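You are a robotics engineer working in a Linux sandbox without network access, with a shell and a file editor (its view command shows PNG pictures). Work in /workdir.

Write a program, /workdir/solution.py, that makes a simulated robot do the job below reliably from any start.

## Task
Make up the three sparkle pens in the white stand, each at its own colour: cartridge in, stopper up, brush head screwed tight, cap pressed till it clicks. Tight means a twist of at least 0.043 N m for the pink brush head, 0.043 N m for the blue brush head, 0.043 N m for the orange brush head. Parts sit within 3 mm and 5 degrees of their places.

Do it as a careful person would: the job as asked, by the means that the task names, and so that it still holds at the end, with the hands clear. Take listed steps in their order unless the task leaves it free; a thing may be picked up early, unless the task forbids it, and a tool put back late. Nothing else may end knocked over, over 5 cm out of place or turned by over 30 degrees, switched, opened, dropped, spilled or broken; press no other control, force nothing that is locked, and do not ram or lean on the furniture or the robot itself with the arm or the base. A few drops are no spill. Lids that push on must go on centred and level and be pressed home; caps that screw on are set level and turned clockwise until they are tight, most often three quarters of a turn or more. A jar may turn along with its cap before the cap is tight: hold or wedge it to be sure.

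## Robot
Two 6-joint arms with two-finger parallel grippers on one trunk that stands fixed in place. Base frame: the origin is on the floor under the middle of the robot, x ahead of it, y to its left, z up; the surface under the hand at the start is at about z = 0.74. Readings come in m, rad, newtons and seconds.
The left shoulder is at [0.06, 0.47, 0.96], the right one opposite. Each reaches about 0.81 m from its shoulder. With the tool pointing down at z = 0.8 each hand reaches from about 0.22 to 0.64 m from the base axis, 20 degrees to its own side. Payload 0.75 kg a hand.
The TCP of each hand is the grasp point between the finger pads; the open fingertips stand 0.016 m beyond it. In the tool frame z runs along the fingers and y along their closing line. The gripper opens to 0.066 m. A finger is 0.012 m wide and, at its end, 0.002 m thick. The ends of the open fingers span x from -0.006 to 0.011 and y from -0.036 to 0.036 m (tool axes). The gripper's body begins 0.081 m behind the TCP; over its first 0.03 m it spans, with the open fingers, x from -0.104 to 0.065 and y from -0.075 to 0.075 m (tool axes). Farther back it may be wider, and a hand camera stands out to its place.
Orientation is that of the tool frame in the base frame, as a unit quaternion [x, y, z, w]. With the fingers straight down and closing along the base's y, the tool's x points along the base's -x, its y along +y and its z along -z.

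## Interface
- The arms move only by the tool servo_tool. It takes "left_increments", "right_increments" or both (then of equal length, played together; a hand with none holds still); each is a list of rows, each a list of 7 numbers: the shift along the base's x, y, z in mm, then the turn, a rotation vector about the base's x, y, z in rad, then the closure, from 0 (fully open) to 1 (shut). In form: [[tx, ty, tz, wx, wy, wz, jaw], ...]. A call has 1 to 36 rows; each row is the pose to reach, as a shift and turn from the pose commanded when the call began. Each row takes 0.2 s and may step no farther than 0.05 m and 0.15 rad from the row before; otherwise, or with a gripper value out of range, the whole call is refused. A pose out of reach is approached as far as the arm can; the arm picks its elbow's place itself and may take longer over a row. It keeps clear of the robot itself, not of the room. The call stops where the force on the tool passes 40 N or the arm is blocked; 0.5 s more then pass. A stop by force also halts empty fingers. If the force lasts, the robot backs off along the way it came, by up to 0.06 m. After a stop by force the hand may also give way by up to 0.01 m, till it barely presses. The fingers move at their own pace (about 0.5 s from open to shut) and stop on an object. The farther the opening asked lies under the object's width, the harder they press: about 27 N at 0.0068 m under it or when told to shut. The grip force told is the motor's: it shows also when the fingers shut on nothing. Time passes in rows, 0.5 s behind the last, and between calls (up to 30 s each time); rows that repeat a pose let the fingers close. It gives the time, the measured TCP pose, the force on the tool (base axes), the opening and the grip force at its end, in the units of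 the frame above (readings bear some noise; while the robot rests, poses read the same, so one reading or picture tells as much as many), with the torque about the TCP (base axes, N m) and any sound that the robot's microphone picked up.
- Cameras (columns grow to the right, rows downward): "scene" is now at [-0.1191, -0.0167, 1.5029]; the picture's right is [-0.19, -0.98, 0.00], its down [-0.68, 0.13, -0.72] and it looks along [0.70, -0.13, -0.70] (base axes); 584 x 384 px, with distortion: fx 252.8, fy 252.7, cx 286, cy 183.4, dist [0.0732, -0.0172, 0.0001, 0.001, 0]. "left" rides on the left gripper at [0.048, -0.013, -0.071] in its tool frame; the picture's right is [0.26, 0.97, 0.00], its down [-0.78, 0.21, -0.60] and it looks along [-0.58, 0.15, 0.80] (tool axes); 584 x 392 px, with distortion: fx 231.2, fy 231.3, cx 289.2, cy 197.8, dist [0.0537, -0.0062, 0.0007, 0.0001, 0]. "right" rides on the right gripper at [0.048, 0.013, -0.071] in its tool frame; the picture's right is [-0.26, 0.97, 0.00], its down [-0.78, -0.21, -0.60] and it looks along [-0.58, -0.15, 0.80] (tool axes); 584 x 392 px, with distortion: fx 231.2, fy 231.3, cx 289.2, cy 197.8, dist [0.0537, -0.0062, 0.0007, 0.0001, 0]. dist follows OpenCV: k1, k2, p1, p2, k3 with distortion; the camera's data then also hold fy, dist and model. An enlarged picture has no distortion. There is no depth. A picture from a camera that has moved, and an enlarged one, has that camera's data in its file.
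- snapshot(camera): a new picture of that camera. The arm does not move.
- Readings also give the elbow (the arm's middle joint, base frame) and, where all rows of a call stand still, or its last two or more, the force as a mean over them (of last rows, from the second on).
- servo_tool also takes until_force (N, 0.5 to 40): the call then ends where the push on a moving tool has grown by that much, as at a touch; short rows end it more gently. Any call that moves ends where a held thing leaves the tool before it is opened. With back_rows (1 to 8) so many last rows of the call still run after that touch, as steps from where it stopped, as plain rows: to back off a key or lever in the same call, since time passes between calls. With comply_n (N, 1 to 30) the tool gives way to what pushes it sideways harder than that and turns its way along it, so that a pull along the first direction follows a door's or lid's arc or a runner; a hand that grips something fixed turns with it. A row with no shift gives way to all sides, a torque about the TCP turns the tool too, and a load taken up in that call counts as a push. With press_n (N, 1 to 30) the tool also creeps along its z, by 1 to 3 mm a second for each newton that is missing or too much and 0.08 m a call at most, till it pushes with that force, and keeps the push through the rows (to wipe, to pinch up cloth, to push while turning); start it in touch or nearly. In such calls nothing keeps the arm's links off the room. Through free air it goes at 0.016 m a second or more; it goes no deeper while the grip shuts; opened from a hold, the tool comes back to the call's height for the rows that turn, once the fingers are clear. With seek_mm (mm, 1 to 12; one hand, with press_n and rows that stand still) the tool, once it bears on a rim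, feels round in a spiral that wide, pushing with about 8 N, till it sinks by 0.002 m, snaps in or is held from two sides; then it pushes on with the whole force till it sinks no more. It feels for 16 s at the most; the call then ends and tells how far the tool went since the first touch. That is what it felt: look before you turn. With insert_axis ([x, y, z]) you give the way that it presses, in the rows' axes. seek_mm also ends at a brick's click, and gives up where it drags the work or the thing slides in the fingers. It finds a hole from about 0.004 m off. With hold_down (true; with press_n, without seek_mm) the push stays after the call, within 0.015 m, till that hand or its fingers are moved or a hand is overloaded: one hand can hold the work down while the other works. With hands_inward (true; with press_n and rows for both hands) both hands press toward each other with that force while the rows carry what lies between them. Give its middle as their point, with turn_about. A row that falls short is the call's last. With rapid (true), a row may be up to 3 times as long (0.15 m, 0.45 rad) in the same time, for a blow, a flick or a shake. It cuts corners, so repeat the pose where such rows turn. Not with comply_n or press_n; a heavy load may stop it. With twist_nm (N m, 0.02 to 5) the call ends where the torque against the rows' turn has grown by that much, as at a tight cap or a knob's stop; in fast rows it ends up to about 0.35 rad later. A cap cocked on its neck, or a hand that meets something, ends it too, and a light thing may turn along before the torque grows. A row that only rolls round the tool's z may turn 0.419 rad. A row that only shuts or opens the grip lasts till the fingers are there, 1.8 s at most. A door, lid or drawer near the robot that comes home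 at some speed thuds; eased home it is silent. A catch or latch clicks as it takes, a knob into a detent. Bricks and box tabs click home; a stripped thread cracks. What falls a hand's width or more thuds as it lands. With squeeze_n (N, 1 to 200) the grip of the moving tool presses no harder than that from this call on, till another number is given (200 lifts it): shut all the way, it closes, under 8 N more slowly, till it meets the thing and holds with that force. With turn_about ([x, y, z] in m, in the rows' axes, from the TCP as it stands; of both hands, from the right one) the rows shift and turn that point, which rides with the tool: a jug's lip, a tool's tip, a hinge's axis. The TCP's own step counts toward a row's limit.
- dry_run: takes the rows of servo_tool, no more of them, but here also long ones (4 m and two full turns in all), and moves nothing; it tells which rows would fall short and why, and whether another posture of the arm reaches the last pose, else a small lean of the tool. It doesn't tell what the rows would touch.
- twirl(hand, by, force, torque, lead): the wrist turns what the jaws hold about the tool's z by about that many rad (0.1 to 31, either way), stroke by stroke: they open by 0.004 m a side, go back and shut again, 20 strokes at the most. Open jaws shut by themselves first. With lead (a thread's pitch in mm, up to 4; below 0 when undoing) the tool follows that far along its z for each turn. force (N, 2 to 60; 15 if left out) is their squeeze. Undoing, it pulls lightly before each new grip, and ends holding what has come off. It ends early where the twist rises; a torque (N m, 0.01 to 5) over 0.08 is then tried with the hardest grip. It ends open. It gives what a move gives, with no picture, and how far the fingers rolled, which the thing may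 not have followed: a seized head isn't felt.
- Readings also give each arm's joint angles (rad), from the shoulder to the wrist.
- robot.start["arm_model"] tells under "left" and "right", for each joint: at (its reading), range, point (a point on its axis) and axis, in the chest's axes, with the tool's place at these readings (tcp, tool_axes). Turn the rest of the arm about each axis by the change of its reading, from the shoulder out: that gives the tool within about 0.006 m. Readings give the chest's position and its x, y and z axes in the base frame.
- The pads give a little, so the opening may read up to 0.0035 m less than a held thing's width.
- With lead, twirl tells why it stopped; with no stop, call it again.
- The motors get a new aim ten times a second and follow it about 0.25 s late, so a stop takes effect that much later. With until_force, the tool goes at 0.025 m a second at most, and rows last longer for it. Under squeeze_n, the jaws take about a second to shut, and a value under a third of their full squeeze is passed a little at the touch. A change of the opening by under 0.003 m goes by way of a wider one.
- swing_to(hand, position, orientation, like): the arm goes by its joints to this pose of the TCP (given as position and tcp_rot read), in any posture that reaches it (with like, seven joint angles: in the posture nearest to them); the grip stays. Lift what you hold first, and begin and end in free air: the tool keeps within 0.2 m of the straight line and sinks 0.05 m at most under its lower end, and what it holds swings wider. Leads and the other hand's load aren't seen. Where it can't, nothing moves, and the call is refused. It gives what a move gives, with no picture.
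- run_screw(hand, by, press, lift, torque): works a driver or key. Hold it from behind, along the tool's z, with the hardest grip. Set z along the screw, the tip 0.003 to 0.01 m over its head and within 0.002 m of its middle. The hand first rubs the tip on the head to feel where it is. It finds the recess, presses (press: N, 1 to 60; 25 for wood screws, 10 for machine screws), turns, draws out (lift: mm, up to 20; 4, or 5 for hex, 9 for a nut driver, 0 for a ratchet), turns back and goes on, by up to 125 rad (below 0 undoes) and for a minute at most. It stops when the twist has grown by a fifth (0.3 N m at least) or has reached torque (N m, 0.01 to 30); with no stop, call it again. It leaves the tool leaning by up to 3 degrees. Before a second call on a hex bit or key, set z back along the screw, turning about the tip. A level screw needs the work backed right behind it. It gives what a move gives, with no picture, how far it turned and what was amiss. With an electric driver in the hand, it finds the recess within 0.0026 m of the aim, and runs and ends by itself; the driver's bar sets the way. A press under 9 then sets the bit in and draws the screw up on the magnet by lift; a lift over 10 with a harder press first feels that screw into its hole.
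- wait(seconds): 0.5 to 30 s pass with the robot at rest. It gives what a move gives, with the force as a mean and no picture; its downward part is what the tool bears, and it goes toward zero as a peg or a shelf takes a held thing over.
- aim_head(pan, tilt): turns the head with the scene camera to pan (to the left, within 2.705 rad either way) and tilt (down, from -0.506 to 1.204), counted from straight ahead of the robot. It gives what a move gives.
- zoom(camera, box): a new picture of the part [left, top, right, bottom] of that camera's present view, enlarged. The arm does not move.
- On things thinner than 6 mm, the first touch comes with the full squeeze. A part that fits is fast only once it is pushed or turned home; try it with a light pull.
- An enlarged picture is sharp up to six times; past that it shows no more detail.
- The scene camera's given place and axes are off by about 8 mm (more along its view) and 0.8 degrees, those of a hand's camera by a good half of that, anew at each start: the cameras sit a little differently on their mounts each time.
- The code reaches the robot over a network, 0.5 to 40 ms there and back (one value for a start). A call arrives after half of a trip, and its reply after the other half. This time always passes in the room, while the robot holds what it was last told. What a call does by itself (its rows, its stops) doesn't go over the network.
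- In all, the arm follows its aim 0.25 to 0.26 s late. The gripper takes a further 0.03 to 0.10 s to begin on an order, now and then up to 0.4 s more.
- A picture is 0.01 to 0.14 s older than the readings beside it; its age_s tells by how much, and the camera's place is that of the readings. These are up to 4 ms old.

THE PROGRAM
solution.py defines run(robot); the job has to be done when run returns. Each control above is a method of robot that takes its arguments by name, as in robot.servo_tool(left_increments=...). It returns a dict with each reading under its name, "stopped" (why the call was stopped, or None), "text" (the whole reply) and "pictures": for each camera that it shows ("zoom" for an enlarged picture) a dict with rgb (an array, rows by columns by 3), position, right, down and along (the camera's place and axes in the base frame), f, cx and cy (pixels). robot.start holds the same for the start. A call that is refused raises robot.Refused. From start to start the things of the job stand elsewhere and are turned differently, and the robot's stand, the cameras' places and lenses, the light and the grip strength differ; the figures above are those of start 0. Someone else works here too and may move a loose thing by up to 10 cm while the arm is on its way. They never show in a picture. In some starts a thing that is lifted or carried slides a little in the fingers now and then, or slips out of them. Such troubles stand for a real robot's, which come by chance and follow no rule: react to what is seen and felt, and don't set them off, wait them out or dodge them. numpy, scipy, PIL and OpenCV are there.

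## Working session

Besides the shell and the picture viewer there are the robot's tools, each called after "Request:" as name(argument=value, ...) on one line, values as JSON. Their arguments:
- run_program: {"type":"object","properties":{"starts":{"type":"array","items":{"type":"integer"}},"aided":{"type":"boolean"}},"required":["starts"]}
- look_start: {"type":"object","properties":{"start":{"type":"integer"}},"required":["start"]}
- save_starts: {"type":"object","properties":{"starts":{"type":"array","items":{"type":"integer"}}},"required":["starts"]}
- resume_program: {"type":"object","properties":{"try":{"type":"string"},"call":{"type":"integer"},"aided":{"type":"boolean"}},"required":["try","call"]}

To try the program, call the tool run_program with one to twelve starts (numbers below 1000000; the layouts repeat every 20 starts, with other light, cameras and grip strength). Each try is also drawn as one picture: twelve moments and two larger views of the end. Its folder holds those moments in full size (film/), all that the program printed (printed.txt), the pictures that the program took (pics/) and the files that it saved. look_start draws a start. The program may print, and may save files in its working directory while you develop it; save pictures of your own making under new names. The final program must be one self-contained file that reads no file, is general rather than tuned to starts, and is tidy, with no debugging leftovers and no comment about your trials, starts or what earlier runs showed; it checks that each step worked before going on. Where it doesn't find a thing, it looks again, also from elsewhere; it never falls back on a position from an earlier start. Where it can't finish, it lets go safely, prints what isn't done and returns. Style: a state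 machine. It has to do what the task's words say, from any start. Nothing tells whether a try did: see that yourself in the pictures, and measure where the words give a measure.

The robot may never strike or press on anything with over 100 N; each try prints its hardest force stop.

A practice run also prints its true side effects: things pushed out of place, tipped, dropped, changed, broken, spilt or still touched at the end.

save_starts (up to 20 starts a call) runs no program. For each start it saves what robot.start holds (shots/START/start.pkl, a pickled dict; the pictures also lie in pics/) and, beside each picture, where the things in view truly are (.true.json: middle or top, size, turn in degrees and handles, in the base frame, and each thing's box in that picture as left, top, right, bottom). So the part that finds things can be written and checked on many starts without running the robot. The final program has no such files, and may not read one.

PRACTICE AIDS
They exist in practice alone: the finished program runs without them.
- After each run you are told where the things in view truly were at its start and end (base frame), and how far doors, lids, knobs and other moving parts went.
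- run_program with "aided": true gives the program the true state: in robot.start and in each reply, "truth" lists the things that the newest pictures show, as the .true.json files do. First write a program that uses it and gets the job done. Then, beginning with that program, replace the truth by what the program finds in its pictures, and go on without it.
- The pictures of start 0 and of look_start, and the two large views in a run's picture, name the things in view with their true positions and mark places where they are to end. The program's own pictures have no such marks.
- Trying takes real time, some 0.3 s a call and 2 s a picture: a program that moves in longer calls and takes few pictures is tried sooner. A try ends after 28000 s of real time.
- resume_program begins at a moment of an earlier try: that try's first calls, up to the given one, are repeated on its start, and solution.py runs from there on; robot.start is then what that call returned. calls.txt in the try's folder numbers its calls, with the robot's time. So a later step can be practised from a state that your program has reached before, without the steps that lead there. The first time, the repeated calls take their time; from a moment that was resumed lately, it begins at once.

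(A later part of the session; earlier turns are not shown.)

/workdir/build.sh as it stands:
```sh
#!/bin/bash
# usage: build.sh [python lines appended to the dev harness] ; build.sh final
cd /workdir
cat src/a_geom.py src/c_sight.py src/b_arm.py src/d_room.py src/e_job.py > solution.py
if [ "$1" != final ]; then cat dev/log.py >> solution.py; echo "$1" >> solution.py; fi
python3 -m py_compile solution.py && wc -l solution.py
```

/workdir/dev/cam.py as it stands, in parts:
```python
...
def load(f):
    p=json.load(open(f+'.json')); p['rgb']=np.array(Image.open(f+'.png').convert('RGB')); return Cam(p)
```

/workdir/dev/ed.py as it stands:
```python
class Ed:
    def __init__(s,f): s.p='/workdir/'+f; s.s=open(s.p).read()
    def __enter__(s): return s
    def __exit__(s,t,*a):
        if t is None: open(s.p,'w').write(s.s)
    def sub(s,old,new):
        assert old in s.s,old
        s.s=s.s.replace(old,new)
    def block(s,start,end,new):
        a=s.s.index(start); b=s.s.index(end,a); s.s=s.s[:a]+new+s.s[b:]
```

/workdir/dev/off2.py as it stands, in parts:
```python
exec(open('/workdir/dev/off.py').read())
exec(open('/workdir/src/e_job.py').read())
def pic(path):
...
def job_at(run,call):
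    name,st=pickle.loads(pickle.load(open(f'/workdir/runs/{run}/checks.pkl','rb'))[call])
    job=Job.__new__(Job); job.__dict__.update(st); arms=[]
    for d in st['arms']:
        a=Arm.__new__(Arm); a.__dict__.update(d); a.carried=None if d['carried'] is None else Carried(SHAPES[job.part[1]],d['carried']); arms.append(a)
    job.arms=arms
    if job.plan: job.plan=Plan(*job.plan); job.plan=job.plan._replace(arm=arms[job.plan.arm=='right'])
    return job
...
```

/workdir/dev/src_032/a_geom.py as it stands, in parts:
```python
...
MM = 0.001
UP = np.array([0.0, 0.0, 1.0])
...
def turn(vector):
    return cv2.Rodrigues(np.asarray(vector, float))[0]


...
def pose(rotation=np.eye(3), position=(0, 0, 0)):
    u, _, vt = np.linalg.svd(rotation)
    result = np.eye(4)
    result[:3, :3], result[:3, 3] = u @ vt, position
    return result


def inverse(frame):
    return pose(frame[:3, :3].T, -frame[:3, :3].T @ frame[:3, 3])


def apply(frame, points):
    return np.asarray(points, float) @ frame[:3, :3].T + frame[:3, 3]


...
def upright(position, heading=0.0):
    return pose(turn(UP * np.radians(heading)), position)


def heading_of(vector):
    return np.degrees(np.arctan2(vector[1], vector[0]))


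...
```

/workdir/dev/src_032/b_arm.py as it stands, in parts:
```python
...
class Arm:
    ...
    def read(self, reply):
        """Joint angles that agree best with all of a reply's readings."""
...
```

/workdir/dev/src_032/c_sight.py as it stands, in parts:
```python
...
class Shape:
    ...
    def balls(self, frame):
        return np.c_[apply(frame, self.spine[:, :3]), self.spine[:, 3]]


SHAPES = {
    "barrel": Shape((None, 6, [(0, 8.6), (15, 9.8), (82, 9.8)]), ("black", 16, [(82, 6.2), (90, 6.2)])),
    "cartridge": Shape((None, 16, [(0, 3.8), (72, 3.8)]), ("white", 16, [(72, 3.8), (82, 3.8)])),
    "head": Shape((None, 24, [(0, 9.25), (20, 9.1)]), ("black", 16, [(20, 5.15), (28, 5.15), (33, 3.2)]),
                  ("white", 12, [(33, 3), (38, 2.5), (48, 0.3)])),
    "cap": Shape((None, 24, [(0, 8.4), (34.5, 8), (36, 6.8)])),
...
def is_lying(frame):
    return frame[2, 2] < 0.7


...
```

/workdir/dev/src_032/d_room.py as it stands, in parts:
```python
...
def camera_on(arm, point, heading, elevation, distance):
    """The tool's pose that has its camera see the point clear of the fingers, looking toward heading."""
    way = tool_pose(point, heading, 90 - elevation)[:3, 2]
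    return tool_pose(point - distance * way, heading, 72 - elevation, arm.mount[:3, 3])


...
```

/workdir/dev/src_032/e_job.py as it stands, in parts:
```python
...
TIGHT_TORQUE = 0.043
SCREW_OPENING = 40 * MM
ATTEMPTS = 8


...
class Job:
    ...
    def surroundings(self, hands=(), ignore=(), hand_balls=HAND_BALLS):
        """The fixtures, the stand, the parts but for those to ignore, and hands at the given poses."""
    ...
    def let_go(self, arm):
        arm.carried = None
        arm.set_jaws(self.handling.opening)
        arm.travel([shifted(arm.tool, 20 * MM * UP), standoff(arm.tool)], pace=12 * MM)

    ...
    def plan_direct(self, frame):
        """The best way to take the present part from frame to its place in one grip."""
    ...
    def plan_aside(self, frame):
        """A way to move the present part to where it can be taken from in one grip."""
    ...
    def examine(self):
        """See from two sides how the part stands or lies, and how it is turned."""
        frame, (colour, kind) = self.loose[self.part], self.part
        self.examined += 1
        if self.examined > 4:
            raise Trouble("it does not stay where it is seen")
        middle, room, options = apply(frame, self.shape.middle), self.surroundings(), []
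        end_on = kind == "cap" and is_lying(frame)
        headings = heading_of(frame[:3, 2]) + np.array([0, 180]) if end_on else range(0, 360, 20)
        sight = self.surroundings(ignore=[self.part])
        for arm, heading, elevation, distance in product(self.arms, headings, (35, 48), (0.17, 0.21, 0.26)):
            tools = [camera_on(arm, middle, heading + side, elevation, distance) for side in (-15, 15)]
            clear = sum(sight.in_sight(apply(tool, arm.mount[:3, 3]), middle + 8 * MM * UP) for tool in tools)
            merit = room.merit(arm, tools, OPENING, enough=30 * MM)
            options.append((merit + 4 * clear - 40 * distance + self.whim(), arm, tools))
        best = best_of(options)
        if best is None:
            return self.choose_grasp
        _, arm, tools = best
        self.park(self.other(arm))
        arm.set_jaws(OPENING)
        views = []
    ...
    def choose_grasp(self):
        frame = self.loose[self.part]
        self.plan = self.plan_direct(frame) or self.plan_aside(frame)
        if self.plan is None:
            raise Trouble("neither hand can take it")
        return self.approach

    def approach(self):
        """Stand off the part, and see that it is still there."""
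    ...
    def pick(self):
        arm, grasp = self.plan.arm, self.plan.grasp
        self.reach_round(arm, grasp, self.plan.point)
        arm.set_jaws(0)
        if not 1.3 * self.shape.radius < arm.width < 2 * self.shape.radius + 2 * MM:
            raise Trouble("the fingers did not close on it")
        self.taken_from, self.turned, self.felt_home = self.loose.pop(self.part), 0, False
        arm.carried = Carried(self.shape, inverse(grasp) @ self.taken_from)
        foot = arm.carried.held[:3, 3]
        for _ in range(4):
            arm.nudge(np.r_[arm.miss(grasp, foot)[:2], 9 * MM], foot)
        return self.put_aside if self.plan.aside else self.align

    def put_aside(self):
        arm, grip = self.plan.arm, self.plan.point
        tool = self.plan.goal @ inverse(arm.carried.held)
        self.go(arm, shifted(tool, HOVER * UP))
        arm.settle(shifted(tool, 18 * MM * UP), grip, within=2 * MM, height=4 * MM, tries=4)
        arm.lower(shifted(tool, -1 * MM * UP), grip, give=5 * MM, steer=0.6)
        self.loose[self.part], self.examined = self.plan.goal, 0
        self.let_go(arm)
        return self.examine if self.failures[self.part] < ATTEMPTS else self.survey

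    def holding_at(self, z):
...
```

```bash
cd /workdir && python3 - <<'EOF'
exec(open('dev/ed.py').read())
with Ed('src/e_job.py') as e:
    e.sub('''        sight = self.surroundings(ignore=[self.part])
        for arm, heading, elevation, distance in product(self.arms, headings, (35, 48), (0.17, 0.21, 0.26)):
            tools = [camera_on(arm, middle, heading + side, elevation, distance) for side in (-15, 15)]
''','''        sight = self.surroundings(ignore=[self.part])
        sides = (-22.5, 22.5) if kind == "barrel" else (-15, 15)       # two widths, 45 degrees apart, tell a hexagon's turn
        for arm, heading, elevation, distance in product(self.arms, headings, (35, 48), (0.17, 0.21, 0.26)):
            tools = [camera_on(arm, middle, heading + side, elevation, distance) for side in sides]
''')
    e.sub('''        self.taken_from, self.turned, self.felt_home = self.loose.pop(self.part), 0, False
''','''        frame = self.loose[self.part]
        if self.part[1] == "barrel" and arm.width > ACROSS_FLATS and not is_lying(frame) and self.examined < 3:
            self.let_go(arm)
            self.loose[self.part], self.examined = frame @ upright(np.zeros(3), 30), self.examined + 1
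            return self.choose_grasp
        self.taken_from, self.turned, self.felt_home = self.loose.pop(self.part), 0, False
''')
    e.sub('''SCREW_OPENING = 40 * MM
''','''SCREW_OPENING = 40 * MM
ACROSS_FLATS = 17.4 * MM            # a wider grip on a barrel is on its corners, where it may roll
''')
    e.sub('''        return self.examine if self.failures[self.part] < ATTEMPTS else self.survey
''','''        return self.survey if self.failures[self.part] else self.examine
''')
EOF
cat > dev/t21.py <<'EOF'
exec(open('/workdir/dev/off2.py').read())
import time
def tl(t): return f"h{heading_of(np.cross(t[:3,1],UP)):.0f} t{np.degrees(np.arccos(-t[2,2]))*np.sign(np.cross(t[:3,1],UP)@t[:3,2]):.0f}"
run=sys.argv[1]; kind=sys.argv[2]; J=pickle.load(open(f'/workdir/runs/{run}/checks.pkl','rb'))
calls=[c for c in sorted(J) if pickle.loads(J[c])[0]=='choose_grasp' and pickle.loads(J[c])[1]['part'][1]==kind]
job=job_at(run,calls[-1]); rng=np.random.default_rng(1); sh=SHAPES[kind]; n=0
while n<int(sys.argv[3]):
    p=apply(job.board,[rng.uniform(-0.14,0.14),rng.uniform(-0.15,0.3),sh.radius]); h=rng.uniform(-180,180)
    R=turn(UP*np.radians(h))@turn([0,np.pi/2,0]); f=pose(R,p-R@sh.middle); b=sh.balls(f); room=job.surroundings(ignore=[job.part])
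    c=(cdist(b[:,:2],room.balls[:,:2])-b[:,3:]-room.balls[:,3]).min()
    if c<0: continue
    n+=1; t=time.time(); job.loose[job.part]=f; P=job.plan_direct(f) or job.plan_aside(f)
    print((apply(inverse(job.board),p)[:2]/MM).round(),f'h{h:.0f} clear {c/MM:.0f}', P and f'{P.merit:.1f} {P.arm.side} {tl(P.grasp)} -> {tl(P.goal@inverse(f)@P.grasp)} aside={P.aside} pt{(P.point/MM).round(1)}',f'{time.time()-t:.1f}s',flush=True)
EOF
(python3 dev/t21.py 032_start22 barrel 24 > /tmp/a.txt & python3 dev/t21.py 032_start22 cartridge 24 > /tmp/b.txt; wait); cat /tmp/a.txt; echo; cat /tmp/b.txt
```

```text
Traceback (most recent call last):
  File "/workdir/dev/t21.py", line 6, in <module>
    job=job_at(run,calls[-1]); rng=np.random.default_rng(1); sh=SHAPES[kind]; n=0
                   ~~~~~^^^^
IndexError: list index out of range
Traceback (most recent call last):
  File "/workdir/dev/t21.py", line 6, in <module>
    job=job_at(run,calls[-1]); rng=np.random.default_rng(1); sh=SHAPES[kind]; n=0
                   ~~~~~^^^^
IndexError: list index out of range
```

```bash
cd /workdir && sed -i "s/=='choose_grasp'/=='approach'/" dev/t21.py && (python3 dev/t21.py 032_start22 barrel 24 > /tmp/a.txt & python3 dev/t21.py 032_start22 cartridge 24 > /tmp/b.txt; wait); cat /tmp/a.txt; echo; cat /tmp/b.txt; nproc
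```

```text
[  3. 278.] h-128 clear 14 23.1 left h52 t-35 -> h52 t-35 aside=True pt[ 4.5  0.  11.9] 7.7s
[-13. -90.] h-35 clear 12 None 0.3s
[-83. -32.] h90 clear 67 21.3 left h90 t-20 -> h-0 t70 aside=False pt[ 4.5  0.  11.3] 0.5s
[-61.  68.] h173 clear 13 19.3 left h173 t-25 -> h-0 t65 aside=False pt[ 4.5  0.  11.5] 0.4s
[-62. -78.] h169 clear 28 21.9 left h169 t-25 -> h-0 t65 aside=False pt[ 4.5  0.  11.5] 0.5s
[-123.  139.] h127 clear 3 23.6 left h-53 t-5 -> h37 t-5 aside=True pt[ 4.5  0.  10.4] 8.4s
[-99. 219.] h66 clear 4 None 0.2s
[-80. 138.] h110 clear 2 None 0.2s
[-94.  19.] h-66 clear 41 20.4 left h-66 t-5 -> h-0 t85 aside=False pt[ 4.5  0.  10.4] 0.3s
[-110.  135.] h-43 clear 12 15.7 left h-43 t-25 -> h-0 t65 aside=False pt[ 4.5  0.  11.5] 0.1s
[-44.  95.] h-109 clear 8 22.3 left h-109 t-25 -> h-0 t65 aside=False pt[ 4.5  0.  11.5] 0.4s
[139. -41.] h-88 clear 10 None 0.0s
[-120.  -34.] h95 clear 27 20.8 left h95 t-15 -> h-0 t75 aside=False pt[ 4.5  0.  11. ] 0.5s
[ 24. 228.] h82 clear 18 14.4 left h82 t-20 -> h-0 t70 aside=False pt[ 4.5  0.  11.3] 0.2s
[-38.  52.] h-48 clear 13 5.9 left h-48 t5 -> h-0 t95 aside=False pt[ 4.5  0.  10.4] 0.1s
[-109.  -59.] h-78 clear 34 22.3 right h102 t0 -> h-18 t0 aside=True pt[4.5 0.  9.9] 8.7s
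[-52.  -9.] h28 clear 17 4.6 left h28 t5 -> h-0 t95 aside=False pt[ 4.5  0.  10.4] 0.2s
[132. 199.] h105 clear 9 16.2 left h105 t-5 -> h-0 t85 aside=False pt[ 4.5  0.  10.4] 0.3s
[ 73. 119.] h150 clear 1 None 0.2s
[  2. 203.] h-74 clear 28 10.1 left h106 t30 -> h180 t-60 aside=False pt[ 4.5  0.  11.7] 0.2s
[130.  31.] h-74 clear 9 None 0.1s
[ 97. -94.] h84 clear 9 None 0.1s
[-87.  27.] h-97 clear 58 20.8 left h-97 t-5 -> h-0 t85 aside=False pt[ 4.5  0.  10.4] 0.4s
[-53.  28.] h159 clear 21 20.9 left h159 t-20 -> h-0 t70 aside=False pt[ 4.5  0.  11.3] 0.4s

[  3. 278.] h-128 clear 18 11.8 left h-128 t5 -> h-105 t95 aside=False pt[ 5.   0.  14.7] 0.3s
[-13. -90.] h-35 clear 18 15.3 right h-35 t-20 -> h15 t70 aside=False pt[ 5.   0.  15.9] 0.2s
[-83. -32.] h90 clear 73 20.9 left h90 t-20 -> h-105 t70 aside=False pt[ 5.   0.  15.9] 1.2s
[-61.  68.] h173 clear 22 20.8 left h173 t-20 -> h-105 t70 aside=False pt[ 5.   0.  15.9] 0.9s
[-62. -78.] h169 clear 38 20.9 left h169 t-20 -> h-105 t70 aside=False pt[ 5.   0.  15.9] 1.2s
[-123.  139.] h127 clear 7 21.7 left h-53 t-30 -> h-113 t-30 aside=True pt[ 5.   0.  16.7] 12.4s
[-99. 219.] h66 clear 9 None 0.3s
[ -86. -113.] h128 clear 6 22.7 right h128 t-35 -> h15 t55 aside=False pt[ 5.   0.  17.2] 1.4s
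[-80. 138.] h110 clear 8 18.3 left h110 t-40 -> h-105 t50 aside=False pt[ 5.   0.  17.6] 1.0s
[-94.  19.] h-66 clear 48 20.5 right h-66 t-25 -> h15 t65 aside=False pt[ 5.   0.  16.3] 0.9s
[-110.  135.] h-43 clear 21 19.8 left h-43 t5 -> h-105 t95 aside=False pt[ 5.   0.  14.7] 0.2s
[-44.  95.] h-109 clear 15 21.2 right h-109 t-25 -> h15 t65 aside=False pt[ 5.   0.  16.3] 1.2s
[139. -41.] h-88 clear 15 None 0.1s
[-120.  -34.] h95 clear 33 20.4 left h95 t-15 -> h-105 t75 aside=False pt[ 5.   0.  15.5] 1.4s
[ 24. 228.] h82 clear 24 18.5 left h82 t-40 -> h-105 t50 aside=False pt[ 5.   0.  17.6] 1.2s
[-38.  52.] h-48 clear 17 21.8 left h-48 t25 -> h-78 t25 aside=True pt[ 5.   0.  16.3] 14.1s
[-109.  -59.] h-78 clear 40 21.7 right h-78 t-30 -> h15 t60 aside=False pt[ 5.   0.  16.7] 0.6s
[-52.  -9.] h28 clear 22 21.6 right h28 t30 -> h148 t30 aside=True pt[ 5.   0.  16.7] 14.1s
[132. 199.] h105 clear 16 16.6 left h105 t-5 -> h-105 t85 aside=False pt[ 5.   0.  14.7] 0.6s
[ 73. 119.] h150 clear 8 14.5 left h150 t-20 -> h-105 t70 aside=False pt[ 5.   0.  15.9] 0.4s
[  2. 203.] h-74 clear 34 18.8 left h-74 t5 -> h-105 t95 aside=False pt[ 5.   0.  14.7] 0.4s
[130.  31.] h-74 clear 14 None 0.1s
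[ 97. -94.] h84 clear 15 None 0.1s
[-87.  27.] h-97 clear 64 20.6 right h-97 t-20 -> h15 t70 aside=False pt[ 5.   0.  15.9] 1.0s
2
```

```bash
cd /workdir && ./build.sh ''
```

```text
1729 solution.py
```

Request:
run_program(starts=[40,24,25,46,28,29,31,32,33,34,36,37])

```text
start 40: the program ran to its end; ended at 1877 s after 1493 calls; force stops 0; side effects: none; picture: runs/033_start40/film.png
truly, at the start (base frame, m): pink pen barrel middle [0.52, 0.28, 0.797], turned -90.0 degrees; pink ink cartridge middle [0.39, 0.225, 0.793], turned -90.0 degrees; blue pen barrel middle [0.52, 0.225, 0.797], turned -76.0 degrees; blue ink cartridge middle [0.39, 0.335, 0.793], turned -90.0 degrees; orange pen barrel middle [0.52, 0.335, 0.797], turned -110.0 degrees; orange ink cartridge middle [0.39, 0.28, 0.793], turned -90.0 degrees; pink brush head middle [0.431, -0.209, 0.776], turned -116.0 degrees; pink brush cap middle [0.352, -0.178, 0.77], turned -11.0 degrees; blue brush head middle [0.524, -0.039, 0.776], turned 66.0 degrees; blue brush cap middle [0.342, -0.25, 0.77], turned -121.0 degrees; orange brush head middle [0.476, -0.133, 0.776], turned 12.0 degrees; orange brush cap middle [0.345, -0.04, 0.77], turned 142.0 degrees; black project board middle [0.45, 0.07, 0.756], turned -90.0 degrees; pen stand middle [0.49, 0.07, 0.767], turned -90.0 degrees
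truly, at the end (base frame, m): pink pen barrel middle [0.491, 0.12, 0.803], turned -90.0 degrees; blue pen barrel middle [0.49, 0.07, 0.803], turned -150.0 degrees; orange pen barrel middle [0.49, 0.02, 0.803], turned -90.0 degrees; pink brush head middle [0.491, 0.12, 0.864], turned 17.0 degrees; pink brush cap middle [0.491, 0.12, 0.878], turned -56.0 degrees; blue brush head middle [0.49, 0.07, 0.864], turned -143.0 degrees; blue brush cap middle [0.49, 0.07, 0.878], turned 15.0 degrees; orange brush head middle [0.49, 0.02, 0.864], turned -87.0 degrees; orange brush cap middle [0.49, 0.02, 0.878], turned -127.0 degrees; red mailer right front ear middle [0.325, 0.645, 0.741], turned to -0.0 degrees (shut 90.0, open 0.0); red mailer right inner wall middle [0.41, 0.572, 0.741], turned to 0.0 degrees (shut 90.0, open 0.0); red mailer right wall top middle [0.41, 0.604, 0.741], turned to 0.0 degrees (shut 90.0, open 0.0); red mailer right outer wall middle [0.41, 0.637, 0.741], turned to -0.0 degrees (shut 90.0, open 0.0); address label middle [0.576, 0.51, 0.815], turned -90.0 degrees; red mailer front wall middle [0.324, 0.76, 0.741], turned to 0.0 degrees (shut 90.0, open 0.0); red mailer right back ear middle [0.495, 0.645, 0.741], turned to 0.0 degrees (shut 90.0, open 0.0)
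truly, parts that move: red mailer right front ear turns from 90 (shut) to 0 (open) degrees: -0 at the start, -0 to -0 on the way, -0 at the end; red mailer right inner wall turns from 90 (shut) to 0 (open) degrees: 0 at the start, 0 to 0 on the way, 0 at the end; red mailer right wall top turns from 90 (shut) to 0 (open) degrees: 0 at the start, 0 to 0 on the way, 0 at the end; red mailer right outer wall turns from 90 (shut) to 0 (open) degrees: -0 at the start, -0 to -0 on the way, -0 at the end; red mailer front wall turns from 90 (shut) to 0 (open) degrees: 0 at the start, 0 to 0 on the way, 0 at the end; red mailer right back ear turns from 90 (shut) to 0 (open) degrees: 0 at the start, 0 to 0 on the way, 0 at the end
orange barrel: in place
blue barrel: in place
pink barrel: in place
orange cartridge: in place
blue cartridge: in place
pink cartridge: in place
pink head: in place
blue head: in place
orange head: in place
pink cap: in place
blue cap: in place
orange cap: in place
All three pens are made up.

start 24: the program ran to its end; ended at 1862 s after 1542 calls; force stops 0; side effects: none; picture: runs/033_start24/film.png
truly, at the start (base frame, m): pink pen barrel middle [0.52, 0.13, 0.797], turned -90.0 degrees; pink ink cartridge middle [0.39, 0.075, 0.793], turned -90.0 degrees; blue pen barrel middle [0.52, 0.075, 0.797], turned -76.0 degrees; blue ink cartridge middle [0.39, 0.185, 0.793], turned -90.0 degrees; orange pen barrel middle [0.52, 0.185, 0.797], turned -110.0 degrees; orange ink cartridge middle [0.39, 0.13, 0.793], turned -90.0 degrees; pink brush head middle [0.545, -0.374, 0.776], turned 127.0 degrees; pink brush cap middle [0.43, -0.255, 0.77], turned 110.0 degrees; blue brush head middle [0.546, -0.169, 0.776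], turned 111.0 degrees; blue brush cap middle [0.44, -0.355, 0.77], turned 104.0 degrees; orange brush head middle [0.556, -0.328, 0.776], turned -71.0 degrees; orange brush cap middle [0.402, -0.209, 0.77], turned 152.0 degrees; black project board middle [0.45, -0.08, 0.756], turned -90.0 degrees; pen stand middle [0.49, -0.08, 0.767], turned -90.0 degrees; address label middle [0.575, 0.36, 0.815], turned -90.0 degrees; sparkle pen leaflet middle [0.74, -0.021, 0.873], turned -91.0 degrees
truly, at the end (base frame, m): pink pen barrel middle [0.49, -0.03, 0.803], turned -150.0 degrees; blue pen barrel middle [0.49, -0.08, 0.803], turned -150.0 degrees; orange pen barrel middle [0.489, -0.13, 0.803], turned -90.0 degrees; pink brush head middle [0.49, -0.03, 0.864], turned -97.0 degrees; pink brush cap middle [0.49, -0.03, 0.878], turned -69.0 degrees; blue brush head middle [0.49, -0.08, 0.864], turned -144.0 degrees; blue brush cap middle [0.49, -0.08, 0.878], turned -61.0 degrees; orange brush head middle [0.489, -0.13, 0.864], turned 142.0 degrees; orange brush cap middle [0.489, -0.13, 0.878], turned -101.0 degrees; red mailer right front ear middle [0.325, 0.495, 0.741], turned to -0.0 degrees (shut 90.0, open 0.0); red mailer front wall middle [0.324, 0.61, 0.741], turned to 0.0 degrees (shut 90.0, open 0.0); red mailer middle [0.41, 0.61, 0.741], turned -90.0 degrees; red mailer right outer wall middle [0.41, 0.487, 0.741], turned to -0.0 degrees (shut 90.0, open 0.0); red mailer right wall top middle [0.41, 0.454, 0.741], turned to 0.0 degrees (shut 90.0, open 0.0); red mailer right inner wall middle [0.41, 0.422, 0.741], turned to 0.0 degrees (shut 90.0, open 0.0); red mailer left front ear middle [0.325, 0.725, 0.741], turned to -0.0 degrees (shut 90.0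, open 0.0)
truly, parts that move: red mailer front wall turns from 90 (shut) to 0 (open) degrees: 0 at the start, 0 to 0 on the way, 0 at the end; red mailer right front ear turns from 90 (shut) to 0 (open) degrees: -0 at the start, -0 to -0 on the way, -0 at the end; red mailer right outer wall turns from 90 (shut) to 0 (open) degrees: -0 at the start, -0 to -0 on the way, -0 at the end; red mailer right inner wall turns from 90 (shut) to 0 (open) degrees: 0 at the start, 0 to 0 on the way, 0 at the end; red mailer right wall top turns from 90 (shut) to 0 (open) degrees: 0 at the start, 0 to 0 on the way, 0 at the end; red mailer left front ear turns from 90 (shut) to 0 (open) degrees: -0 at the start, -0 to -0 on the way, -0 at the end
orange barrel: in place
blue barrel: in place
pink barrel: in place
orange cartridge: in place
blue cartridge: in place
pink cartridge: in place
pink head: in place
blue head: in place
orange head: in place
pink cap: in place
blue cap: in place
orange cap: in place
All three pens are made up.

start 25: the program ran to its end; ended at 1908 s after 1466 calls; force stops 0; side effects: none; picture: runs/033_start25/film.png
truly, at the start (base frame, m): pink pen barrel middle [0.42, 0.13, 0.797], turned -90.0 degrees; pink ink cartridge middle [0.29, 0.075, 0.793], turned -90.0 degrees; blue pen barrel middle [0.42, 0.075, 0.797], turned -76.0 degrees; blue ink cartridge middle [0.29, 0.185, 0.793], turned -90.0 degrees; orange pen barrel middle [0.42, 0.185, 0.797], turned -110.0 degrees; orange ink cartridge middle [0.29, 0.13, 0.793], turned -90.0 degrees; pink brush head middle [0.477, -0.355, 0.776], turned 136.0 degrees; pink brush cap middle [0.27, -0.291, 0.77], turned 16.0 degrees; blue brush head middle [0.331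, -0.275, 0.776], turned -102.0 degrees; blue brush cap middle [0.277, -0.383, 0.77], turned -153.0 degrees; orange brush head middle [0.377, -0.317, 0.776], turned -45.0 degrees; orange brush cap middle [0.315, -0.17, 0.77], turned 36.0 degrees; pen stand middle [0.39, -0.08, 0.767], turned -90.0 degrees; black project board middle [0.35, -0.08, 0.756], turned -90.0 degrees; address label middle [0.476, 0.36, 0.815], turned -90.0 degrees
truly, at the end (base frame, m): pink pen barrel middle [0.39, -0.03, 0.803], turned -150.0 degrees; blue pen barrel middle [0.39, -0.08, 0.803], turned -152.0 degrees; orange pen barrel middle [0.39, -0.13, 0.803], turned -31.0 degrees; pink brush head middle [0.39, -0.03, 0.864], turned 151.0 degrees; pink brush cap middle [0.39, -0.03, 0.878], turned -120.0 degrees; blue brush head middle [0.39, -0.08, 0.864], turned -119.0 degrees; blue brush cap middle [0.39, -0.08, 0.878], turned 29.0 degrees; orange brush head middle [0.39, -0.13, 0.864], turned -75.0 degrees; orange brush cap middle [0.39, -0.13, 0.878], turned 112.0 degrees; red mailer middle [0.31, 0.61, 0.741], turned -90.0 degrees; red mailer right outer wall middle [0.31, 0.487, 0.741], turned to -0.0 degrees (shut 90.0, open 0.0); red mailer right front ear middle [0.225, 0.495, 0.741], turned to -0.0 degrees (shut 90.0, open 0.0); red mailer front wall middle [0.224, 0.61, 0.741], turned to 0.0 degrees (shut 90.0, open 0.0); red mailer right wall top middle [0.31, 0.454, 0.741], turned to 0.0 degrees (shut 90.0, open 0.0); red mailer right back ear middle [0.395, 0.495, 0.741], turned to 0.0 degrees (shut 90.0, open 0.0); red mailer back wall middle [0.396, 0.61, 0.741], turned to -0.0 degrees (shut 90.0, open 0.0)
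truly, parts that move: red mailer right outer wall turns from 90 (shut) to 0 (open) degrees: -0 at the start, -0 to -0 on the way, -0 at the end; red mailer front wall turns from 90 (shut) to 0 (open) degrees: 0 at the start, 0 to 0 on the way, 0 at the end; red mailer right front ear turns from 90 (shut) to 0 (open) degrees: -0 at the start, -0 to -0 on the way, -0 at the end; red mailer right inner wall turns from 90 (shut) to 0 (open) degrees: 0 at the start, 0 to 0 on the way, 0 at the end; red mailer right wall top turns from 90 (shut) to 0 (open) degrees: 0 at the start, 0 to 0 on the way, 0 at the end; red mailer right back ear turns from 90 (shut) to 0 (open) degrees: 0 at the start, 0 to 0 on the way, 0 at the end; red mailer back wall turns from 90 (shut) to 0 (open) degrees: -0 at the start, -0 to -0 on the way, -0 at the end
orange barrel: in place
blue barrel: in place
pink barrel: in place
orange cartridge: in place
blue cartridge: in place
pink cartridge: in place
pink head: in place
blue head: in place
orange head: in place
pink cap: in place
blue cap: in place
orange cap: in place
All three pens are made up.

start 46: the program ran to its end; ended at 1862 s after 1532 calls; force stops 0; side effects: none; picture: runs/033_start46/film.png
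truly, at the start (base frame, m): pink pen barrel middle [0.47, 0.28, 0.797], turned -90.0 degrees; pink ink cartridge middle [0.34, 0.225, 0.793], turned -90.0 degrees; blue pen barrel middle [0.47, 0.225, 0.797], turned -76.0 degrees; blue ink cartridge middle [0.34, 0.335, 0.793], turned -90.0 degrees; orange pen barrel middle [0.47, 0.335, 0.797], turned -110.0 degrees; orange ink cartridge middle [0.34, 0.28, 0.793], turned -90.0 degrees; pink brush head middle [0.512, -0.261, 0.776], turned 164.0 degrees; pink brush cap middle [0.388, -0.158, 0.77], turned -50.0 degrees; blue brush head middle [0.431, -0.098, 0.776], turned 26.0 degrees; blue brush cap middle [0.351, -0.317, 0.748], turned -179.0 degrees; orange brush head middle [0.55, -0.159, 0.776], turned 92.0 degrees; orange brush cap middle [0.331, -0.118, 0.77], turned -42.0 degrees; pen stand middle [0.44, 0.07, 0.767], turned -90.0 degrees; black project board middle [0.4, 0.07, 0.756], turned -90.0 degrees
truly, at the end (base frame, m): pink pen barrel middle [0.44, 0.12, 0.803], turned -150.0 degrees; blue pen barrel middle [0.44, 0.07, 0.803], turned -150.0 degrees; orange pen barrel middle [0.44, 0.019, 0.803], turned -150.0 degrees; pink brush head middle [0.44, 0.12, 0.864], turned 120.0 degrees; pink brush cap middle [0.44, 0.12, 0.878], turned -170.0 degrees; blue brush head middle [0.44, 0.07, 0.864], turned 164.0 degrees; blue brush cap middle [0.44, 0.07, 0.878], turned -60.0 degrees; orange brush head middle [0.44, 0.019, 0.864], turned 3.0 degrees; orange brush cap middle [0.44, 0.019, 0.878], turned 0.0 degrees; red mailer right inner wall middle [0.36, 0.572, 0.741], turned to 0.0 degrees (shut 90.0, open 0.0); red mailer right wall top middle [0.36, 0.604, 0.741], turned to 0.0 degrees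 (shut 90.0, open 0.0); red mailer right front ear middle [0.275, 0.645, 0.741], turned to -0.0 degrees (shut 90.0, open 0.0); address label middle [0.525, 0.51, 0.815], turned -90.0 degrees; red mailer right outer wall middle [0.36, 0.637, 0.741], turned to -0.0 degrees (shut 90.0, open 0.0); red mailer right back ear middle [0.444, 0.645, 0.741], turned to 0.0 degrees (shut 90.0, open 0.0); red mailer front wall middle [0.274, 0.76, 0.741], turned to 0.0 degrees (shut 90.0, open 0.0)
truly, parts that move: red mailer right inner wall turns from 90 (shut) to 0 (open) degrees: 0 at the start, 0 to 0 on the way, 0 at the end; red mailer right wall top turns from 90 (shut) to 0 (open) degrees: 0 at the start, 0 to 0 on the way, 0 at the end; red mailer right front ear turns from 90 (shut) to 0 (open) degrees: -0 at the start, -0 to -0 on the way, -0 at the end; red mailer right outer wall turns from 90 (shut) to 0 (open) degrees: -0 at the start, -0 to -0 on the way, -0 at the end; red mailer right back ear turns from 90 (shut) to 0 (open) degrees: 0 at the start, 0 to 0 on the way, 0 at the end; red mailer front wall turns from 90 (shut) to 0 (open) degrees: 0 at the start, 0 to 0 on the way, 0 at the end
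orange barrel: in place
blue barrel: in place
pink barrel: in place
orange cartridge: in place
blue cartridge: in place
pink cartridge: in place
pink head: in place
blue head: in place
orange head: in place
pink cap: in place
blue cap: in place
orange cap: in place
All three pens are made up.

start 28: the program ran to its end; ended at 1880 s after 1491 calls; force stops 0; side effects: none; picture: runs/033_start28/film.png
truly, at the start (base frame, m): pink pen barrel middle [0.42, 0.23, 0.797], turned -90.0 degrees; pink ink cartridge middle [0.29, 0.175, 0.793], turned -90.0 degrees; blue pen barrel middle [0.42, 0.175, 0.797], turned -76.0 degrees; blue ink cartridge middle [0.29, 0.285, 0.793], turned -90.0 degrees; orange pen barrel middle [0.42, 0.285, 0.797], turned -110.0 degrees; orange ink cartridge middle [0.29, 0.23, 0.793], turned -90.0 degrees; pink brush head middle [0.487, -0.309, 0.776], turned 113.0 degrees; pink brush cap middle [0.277, -0.187, 0.77], turned -122.0 degrees; blue brush head middle [0.475, -0.123, 0.776], turned -105.0 degrees; blue brush cap middle [0.331, -0.288, 0.77], turned 23.0 degrees; orange brush head middle [0.369, -0.215, 0.776], turned -88.0 degrees; orange brush cap middle [0.336, -0.079, 0.77], turned -96.0 degrees; pen stand middle [0.39, 0.02, 0.767], turned -90.0 degrees; black project board middle [0.35, 0.02, 0.756], turned -90.0 degrees; sparkle pen leaflet middle [0.67, 0.02, 0.873], turned -79.0 degrees; address label middle [0.475, 0.46, 0.815], turned -90.0 degrees
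truly, at the end (base frame, m): pink pen barrel middle [0.39, 0.07, 0.803], turned -151.0 degrees; blue pen barrel middle [0.39, 0.02, 0.803], turned -150.0 degrees; orange pen barrel middle [0.39, -0.03, 0.803], turned -91.0 degrees; pink brush head middle [0.39, 0.07, 0.864], turned 20.0 degrees; pink brush cap middle [0.39, 0.07, 0.878], turned 87.0 degrees; blue brush head middle [0.39, 0.02, 0.864], turned 105.0 degrees; blue brush cap middle [0.39, 0.02, 0.878], turned -98.0 degrees; orange brush head middle [0.39, -0.03, 0.864], turned -45.0 degrees; orange brush cap middle [0.39, -0.03, 0.878], turned -52.0 degrees; red mailer right wall top middle [0.31, 0.554, 0.741], turned to 0.0 degrees (shut 90.0, open 0.0); address label middle [0.475, 0.46, 0.815], turned -90.0 degrees; red mailer right outer wall middle [0.31, 0.587, 0.741], turned to -0.0 degrees (shut 90.0, open 0.0); red mailer right inner wall middle [0.31, 0.522, 0.741], turned to 0.0 degrees (shut 90.0, open 0.0); red mailer right front ear middle [0.225, 0.595, 0.741], turned to -0.0 degrees (shut 90.0, open 0.0); red mailer right back ear middle [0.394, 0.595, 0.741], turned to 0.0 degrees (shut 90.0, open 0.0); red mailer middle [0.31, 0.71, 0.741], turned -90.0 degrees
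truly, parts that move: red mailer right wall top turns from 90 (shut) to 0 (open) degrees: 0 at the start, 0 to 0 on the way, 0 at the end; red mailer right outer wall turns from 90 (shut) to 0 (open) degrees: -0 at the start, -0 to -0 on the way, -0 at the end; red mailer right inner wall turns from 90 (shut) to 0 (open) degrees: 0 at the start, 0 to 0 on the way, 0 at the end; red mailer right back ear turns from 90 (shut) to 0 (open) degrees: 0 at the start, 0 to 0 on the way, 0 at the end; red mailer right front ear turns from 90 (shut) to 0 (open) degrees: -0 at the start, -0 to -0 on the way, -0 at the end
orange barrel: in place
blue barrel: in place
pink barrel: in place
orange cartridge: in place
blue cartridge: in place
pink cartridge: in place
pink head: in place
blue head: in place
orange head: in place
pink cap: in place
blue cap: in place
orange cap: in place
All three pens are made up.

start 29: the program ran to its end; ended at 1846 s after 1453 calls; force stops 0; side effects: none; picture: runs/033_start29/film.png
truly, at the start (base frame, m): pink pen barrel middle [0.57, 0.23, 0.797], turned -90.0 degrees; pink ink cartridge middle [0.44, 0.175, 0.793], turned -90.0 degrees; blue pen barrel middle [0.57, 0.175, 0.797], turned -76.0 degrees; blue ink cartridge middle [0.44, 0.285, 0.793], turned -90.0 degrees; orange pen barrel middle [0.57, 0.285, 0.797], turned -110.0 degrees; orange ink cartridge middle [0.44, 0.23, 0.793], turned -90.0 degrees; pink brush head middle [0.506, -0.301, 0.776], turned 30.0 degrees; pink brush cap middle [0.44, -0.19, 0.77], turned -90.0 degrees; blue brush head middle [0.481, -0.168, 0.776], turned -115.0 degrees; blue brush cap middle [0.377, -0.279, 0.77], turned -180.0 degrees; orange brush head middle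 [0.592, -0.21, 0.776], turned 103.0 degrees; orange brush cap middle [0.383, -0.109, 0.77], turned 103.0 degrees; black project board middle [0.5, 0.02, 0.756], turned -90.0 degrees; pen stand middle [0.54, 0.02, 0.767], turned -90.0 degrees
truly, at the end (base frame, m): pink pen barrel middle [0.54, 0.07, 0.803], turned -150.0 degrees; blue pen barrel middle [0.54, 0.02, 0.803], turned -150.0 degrees; orange pen barrel middle [0.539, -0.03, 0.803], turned -90.0 degrees; pink brush head middle [0.54, 0.07, 0.864], turned -180.0 degrees; pink brush cap middle [0.54, 0.07, 0.878], turned 163.0 degrees; blue brush head middle [0.54, 0.02, 0.864], turned -14.0 degrees; blue brush cap middle [0.54, 0.02, 0.878], turned 28.0 degrees; orange brush head middle [0.539, -0.03, 0.864], turned 34.0 degrees; orange brush cap middle [0.539, -0.03, 0.878], turned -17.0 degrees; red mailer right front ear middle [0.375, 0.595, 0.741], turned to -0.0 degrees (shut 90.0, open 0.0); red mailer right wall top middle [0.46, 0.554, 0.741], turned to 0.0 degrees (shut 90.0, open 0.0); red mailer right inner wall middle [0.46, 0.522, 0.741], turned to 0.0 degrees (shut 90.0, open 0.0); red mailer right outer wall middle [0.46, 0.587, 0.741], turned to -0.0 degrees (shut 90.0, open 0.0); red mailer front wall middle [0.374, 0.71, 0.741], turned to 0.0 degrees (shut 90.0, open 0.0); red mailer middle [0.46, 0.71, 0.741], turned -90.0 degrees; red mailer right back ear middle [0.545, 0.595, 0.741], turned to 0.0 degrees (shut 90.0, open 0.0)
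truly, parts that move: red mailer right front ear turns from 90 (shut) to 0 (open) degrees: -0 at the start, -0 to -0 on the way, -0 at the end; red mailer front wall turns from 90 (shut) to 0 (open) degrees: 0 at the start, 0 to 0 on the way, 0 at the end; red mailer right wall top turns from 90 (shut) to 0 (open) degrees: 0 at the start, 0 to 0 on the way, 0 at the end; red mailer right outer wall turns from 90 (shut) to 0 (open) degrees: -0 at the start, -0 to -0 on the way, -0 at the end; red mailer right inner wall turns from 90 (shut) to 0 (open) degrees: 0 at the start, 0 to 0 on the way, 0 at the end; red mailer right back ear turns from 90 (shut) to 0 (open) degrees: 0 at the start, 0 to 0 on the way, 0 at the end
orange barrel: in place
blue barrel: in place
pink barrel: in place
orange cartridge: in place
blue cartridge: in place
pink cartridge: in place
pink head: in place
blue head: in place
orange head: in place
pink cap: in place
blue cap: in place
orange cap: in place
All three pens are made up.

start 31: the program ran to its end; ended at 1905 s after 1433 calls; force stops 0; side effects: none; picture: runs/033_start31/film.png
truly, at the start (base frame, m): pink pen barrel middle [0.52, 0.28, 0.797], turned -90.0 degrees; pink ink cartridge middle [0.39, 0.225, 0.793], turned -90.0 degrees; blue pen barrel middle [0.52, 0.225, 0.797], turned -76.0 degrees; blue ink cartridge middle [0.39, 0.335, 0.793], turned -90.0 degrees; orange pen barrel middle [0.52, 0.335, 0.797], turned -110.0 degrees; orange ink cartridge middle [0.39, 0.28, 0.793], turned -90.0 degrees; pink brush head middle [0.472, -0.168, 0.776], turned 51.0 degrees; pink brush cap middle [0.34, -0.117, 0.77], turned 15.0 degrees; blue brush head middle [0.551, 0.03, 0.776], turned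 -16.0 degrees; blue brush cap middle [0.391, -0.163, 0.77], turned 113.0 degrees; orange brush head middle [0.558, -0.126, 0.776], turned -121.0 degrees; orange brush cap middle [0.42, 0.027, 0.77], turned 60.0 degrees; black project board middle [0.45, 0.07, 0.756], turned -90.0 degrees; pen stand middle [0.49, 0.07, 0.767], turned -90.0 degrees; address label middle [0.576, 0.51, 0.815], turned -90.0 degrees
truly, at the end (base frame, m): pink pen barrel middle [0.49, 0.12, 0.803], turned -150.0 degrees; blue pen barrel middle [0.49, 0.069, 0.803], turned -150.0 degrees; blue ink cartridge middle [0.49, 0.069, 0.813], turned -163.0 degrees; orange pen barrel middle [0.49, 0.019, 0.803], turned -90.0 degrees; pink brush head middle [0.49, 0.12, 0.864], turned -151.0 degrees; pink brush cap middle [0.49, 0.12, 0.878], turned 31.0 degrees; blue brush head middle [0.551, 0.03, 0.776], turned -16.0 degrees; blue brush cap middle [0.391, -0.163, 0.77], turned 113.0 degrees; orange brush head middle [0.49, 0.02, 0.864], turned 140.0 degrees; orange brush cap middle [0.49, 0.02, 0.878], turned 45.0 degrees; red mailer right front ear middle [0.325, 0.645, 0.741], turned to -0.0 degrees (shut 90.0, open 0.0); red mailer right inner wall middle [0.41, 0.572, 0.741], turned to 0.0 degrees (shut 90.0, open 0.0); red mailer right wall top middle [0.41, 0.604, 0.741], turned to 0.0 degrees (shut 90.0, open 0.0); red mailer right outer wall middle [0.41, 0.637, 0.741], turned to -0.0 degrees (shut 90.0, open 0.0); address label middle [0.576, 0.51, 0.815], turned -90.0 degrees; red mailer front wall middle [0.324, 0.76, 0.741], turned to 0.0 degrees (shut 90.0, open 0.0)
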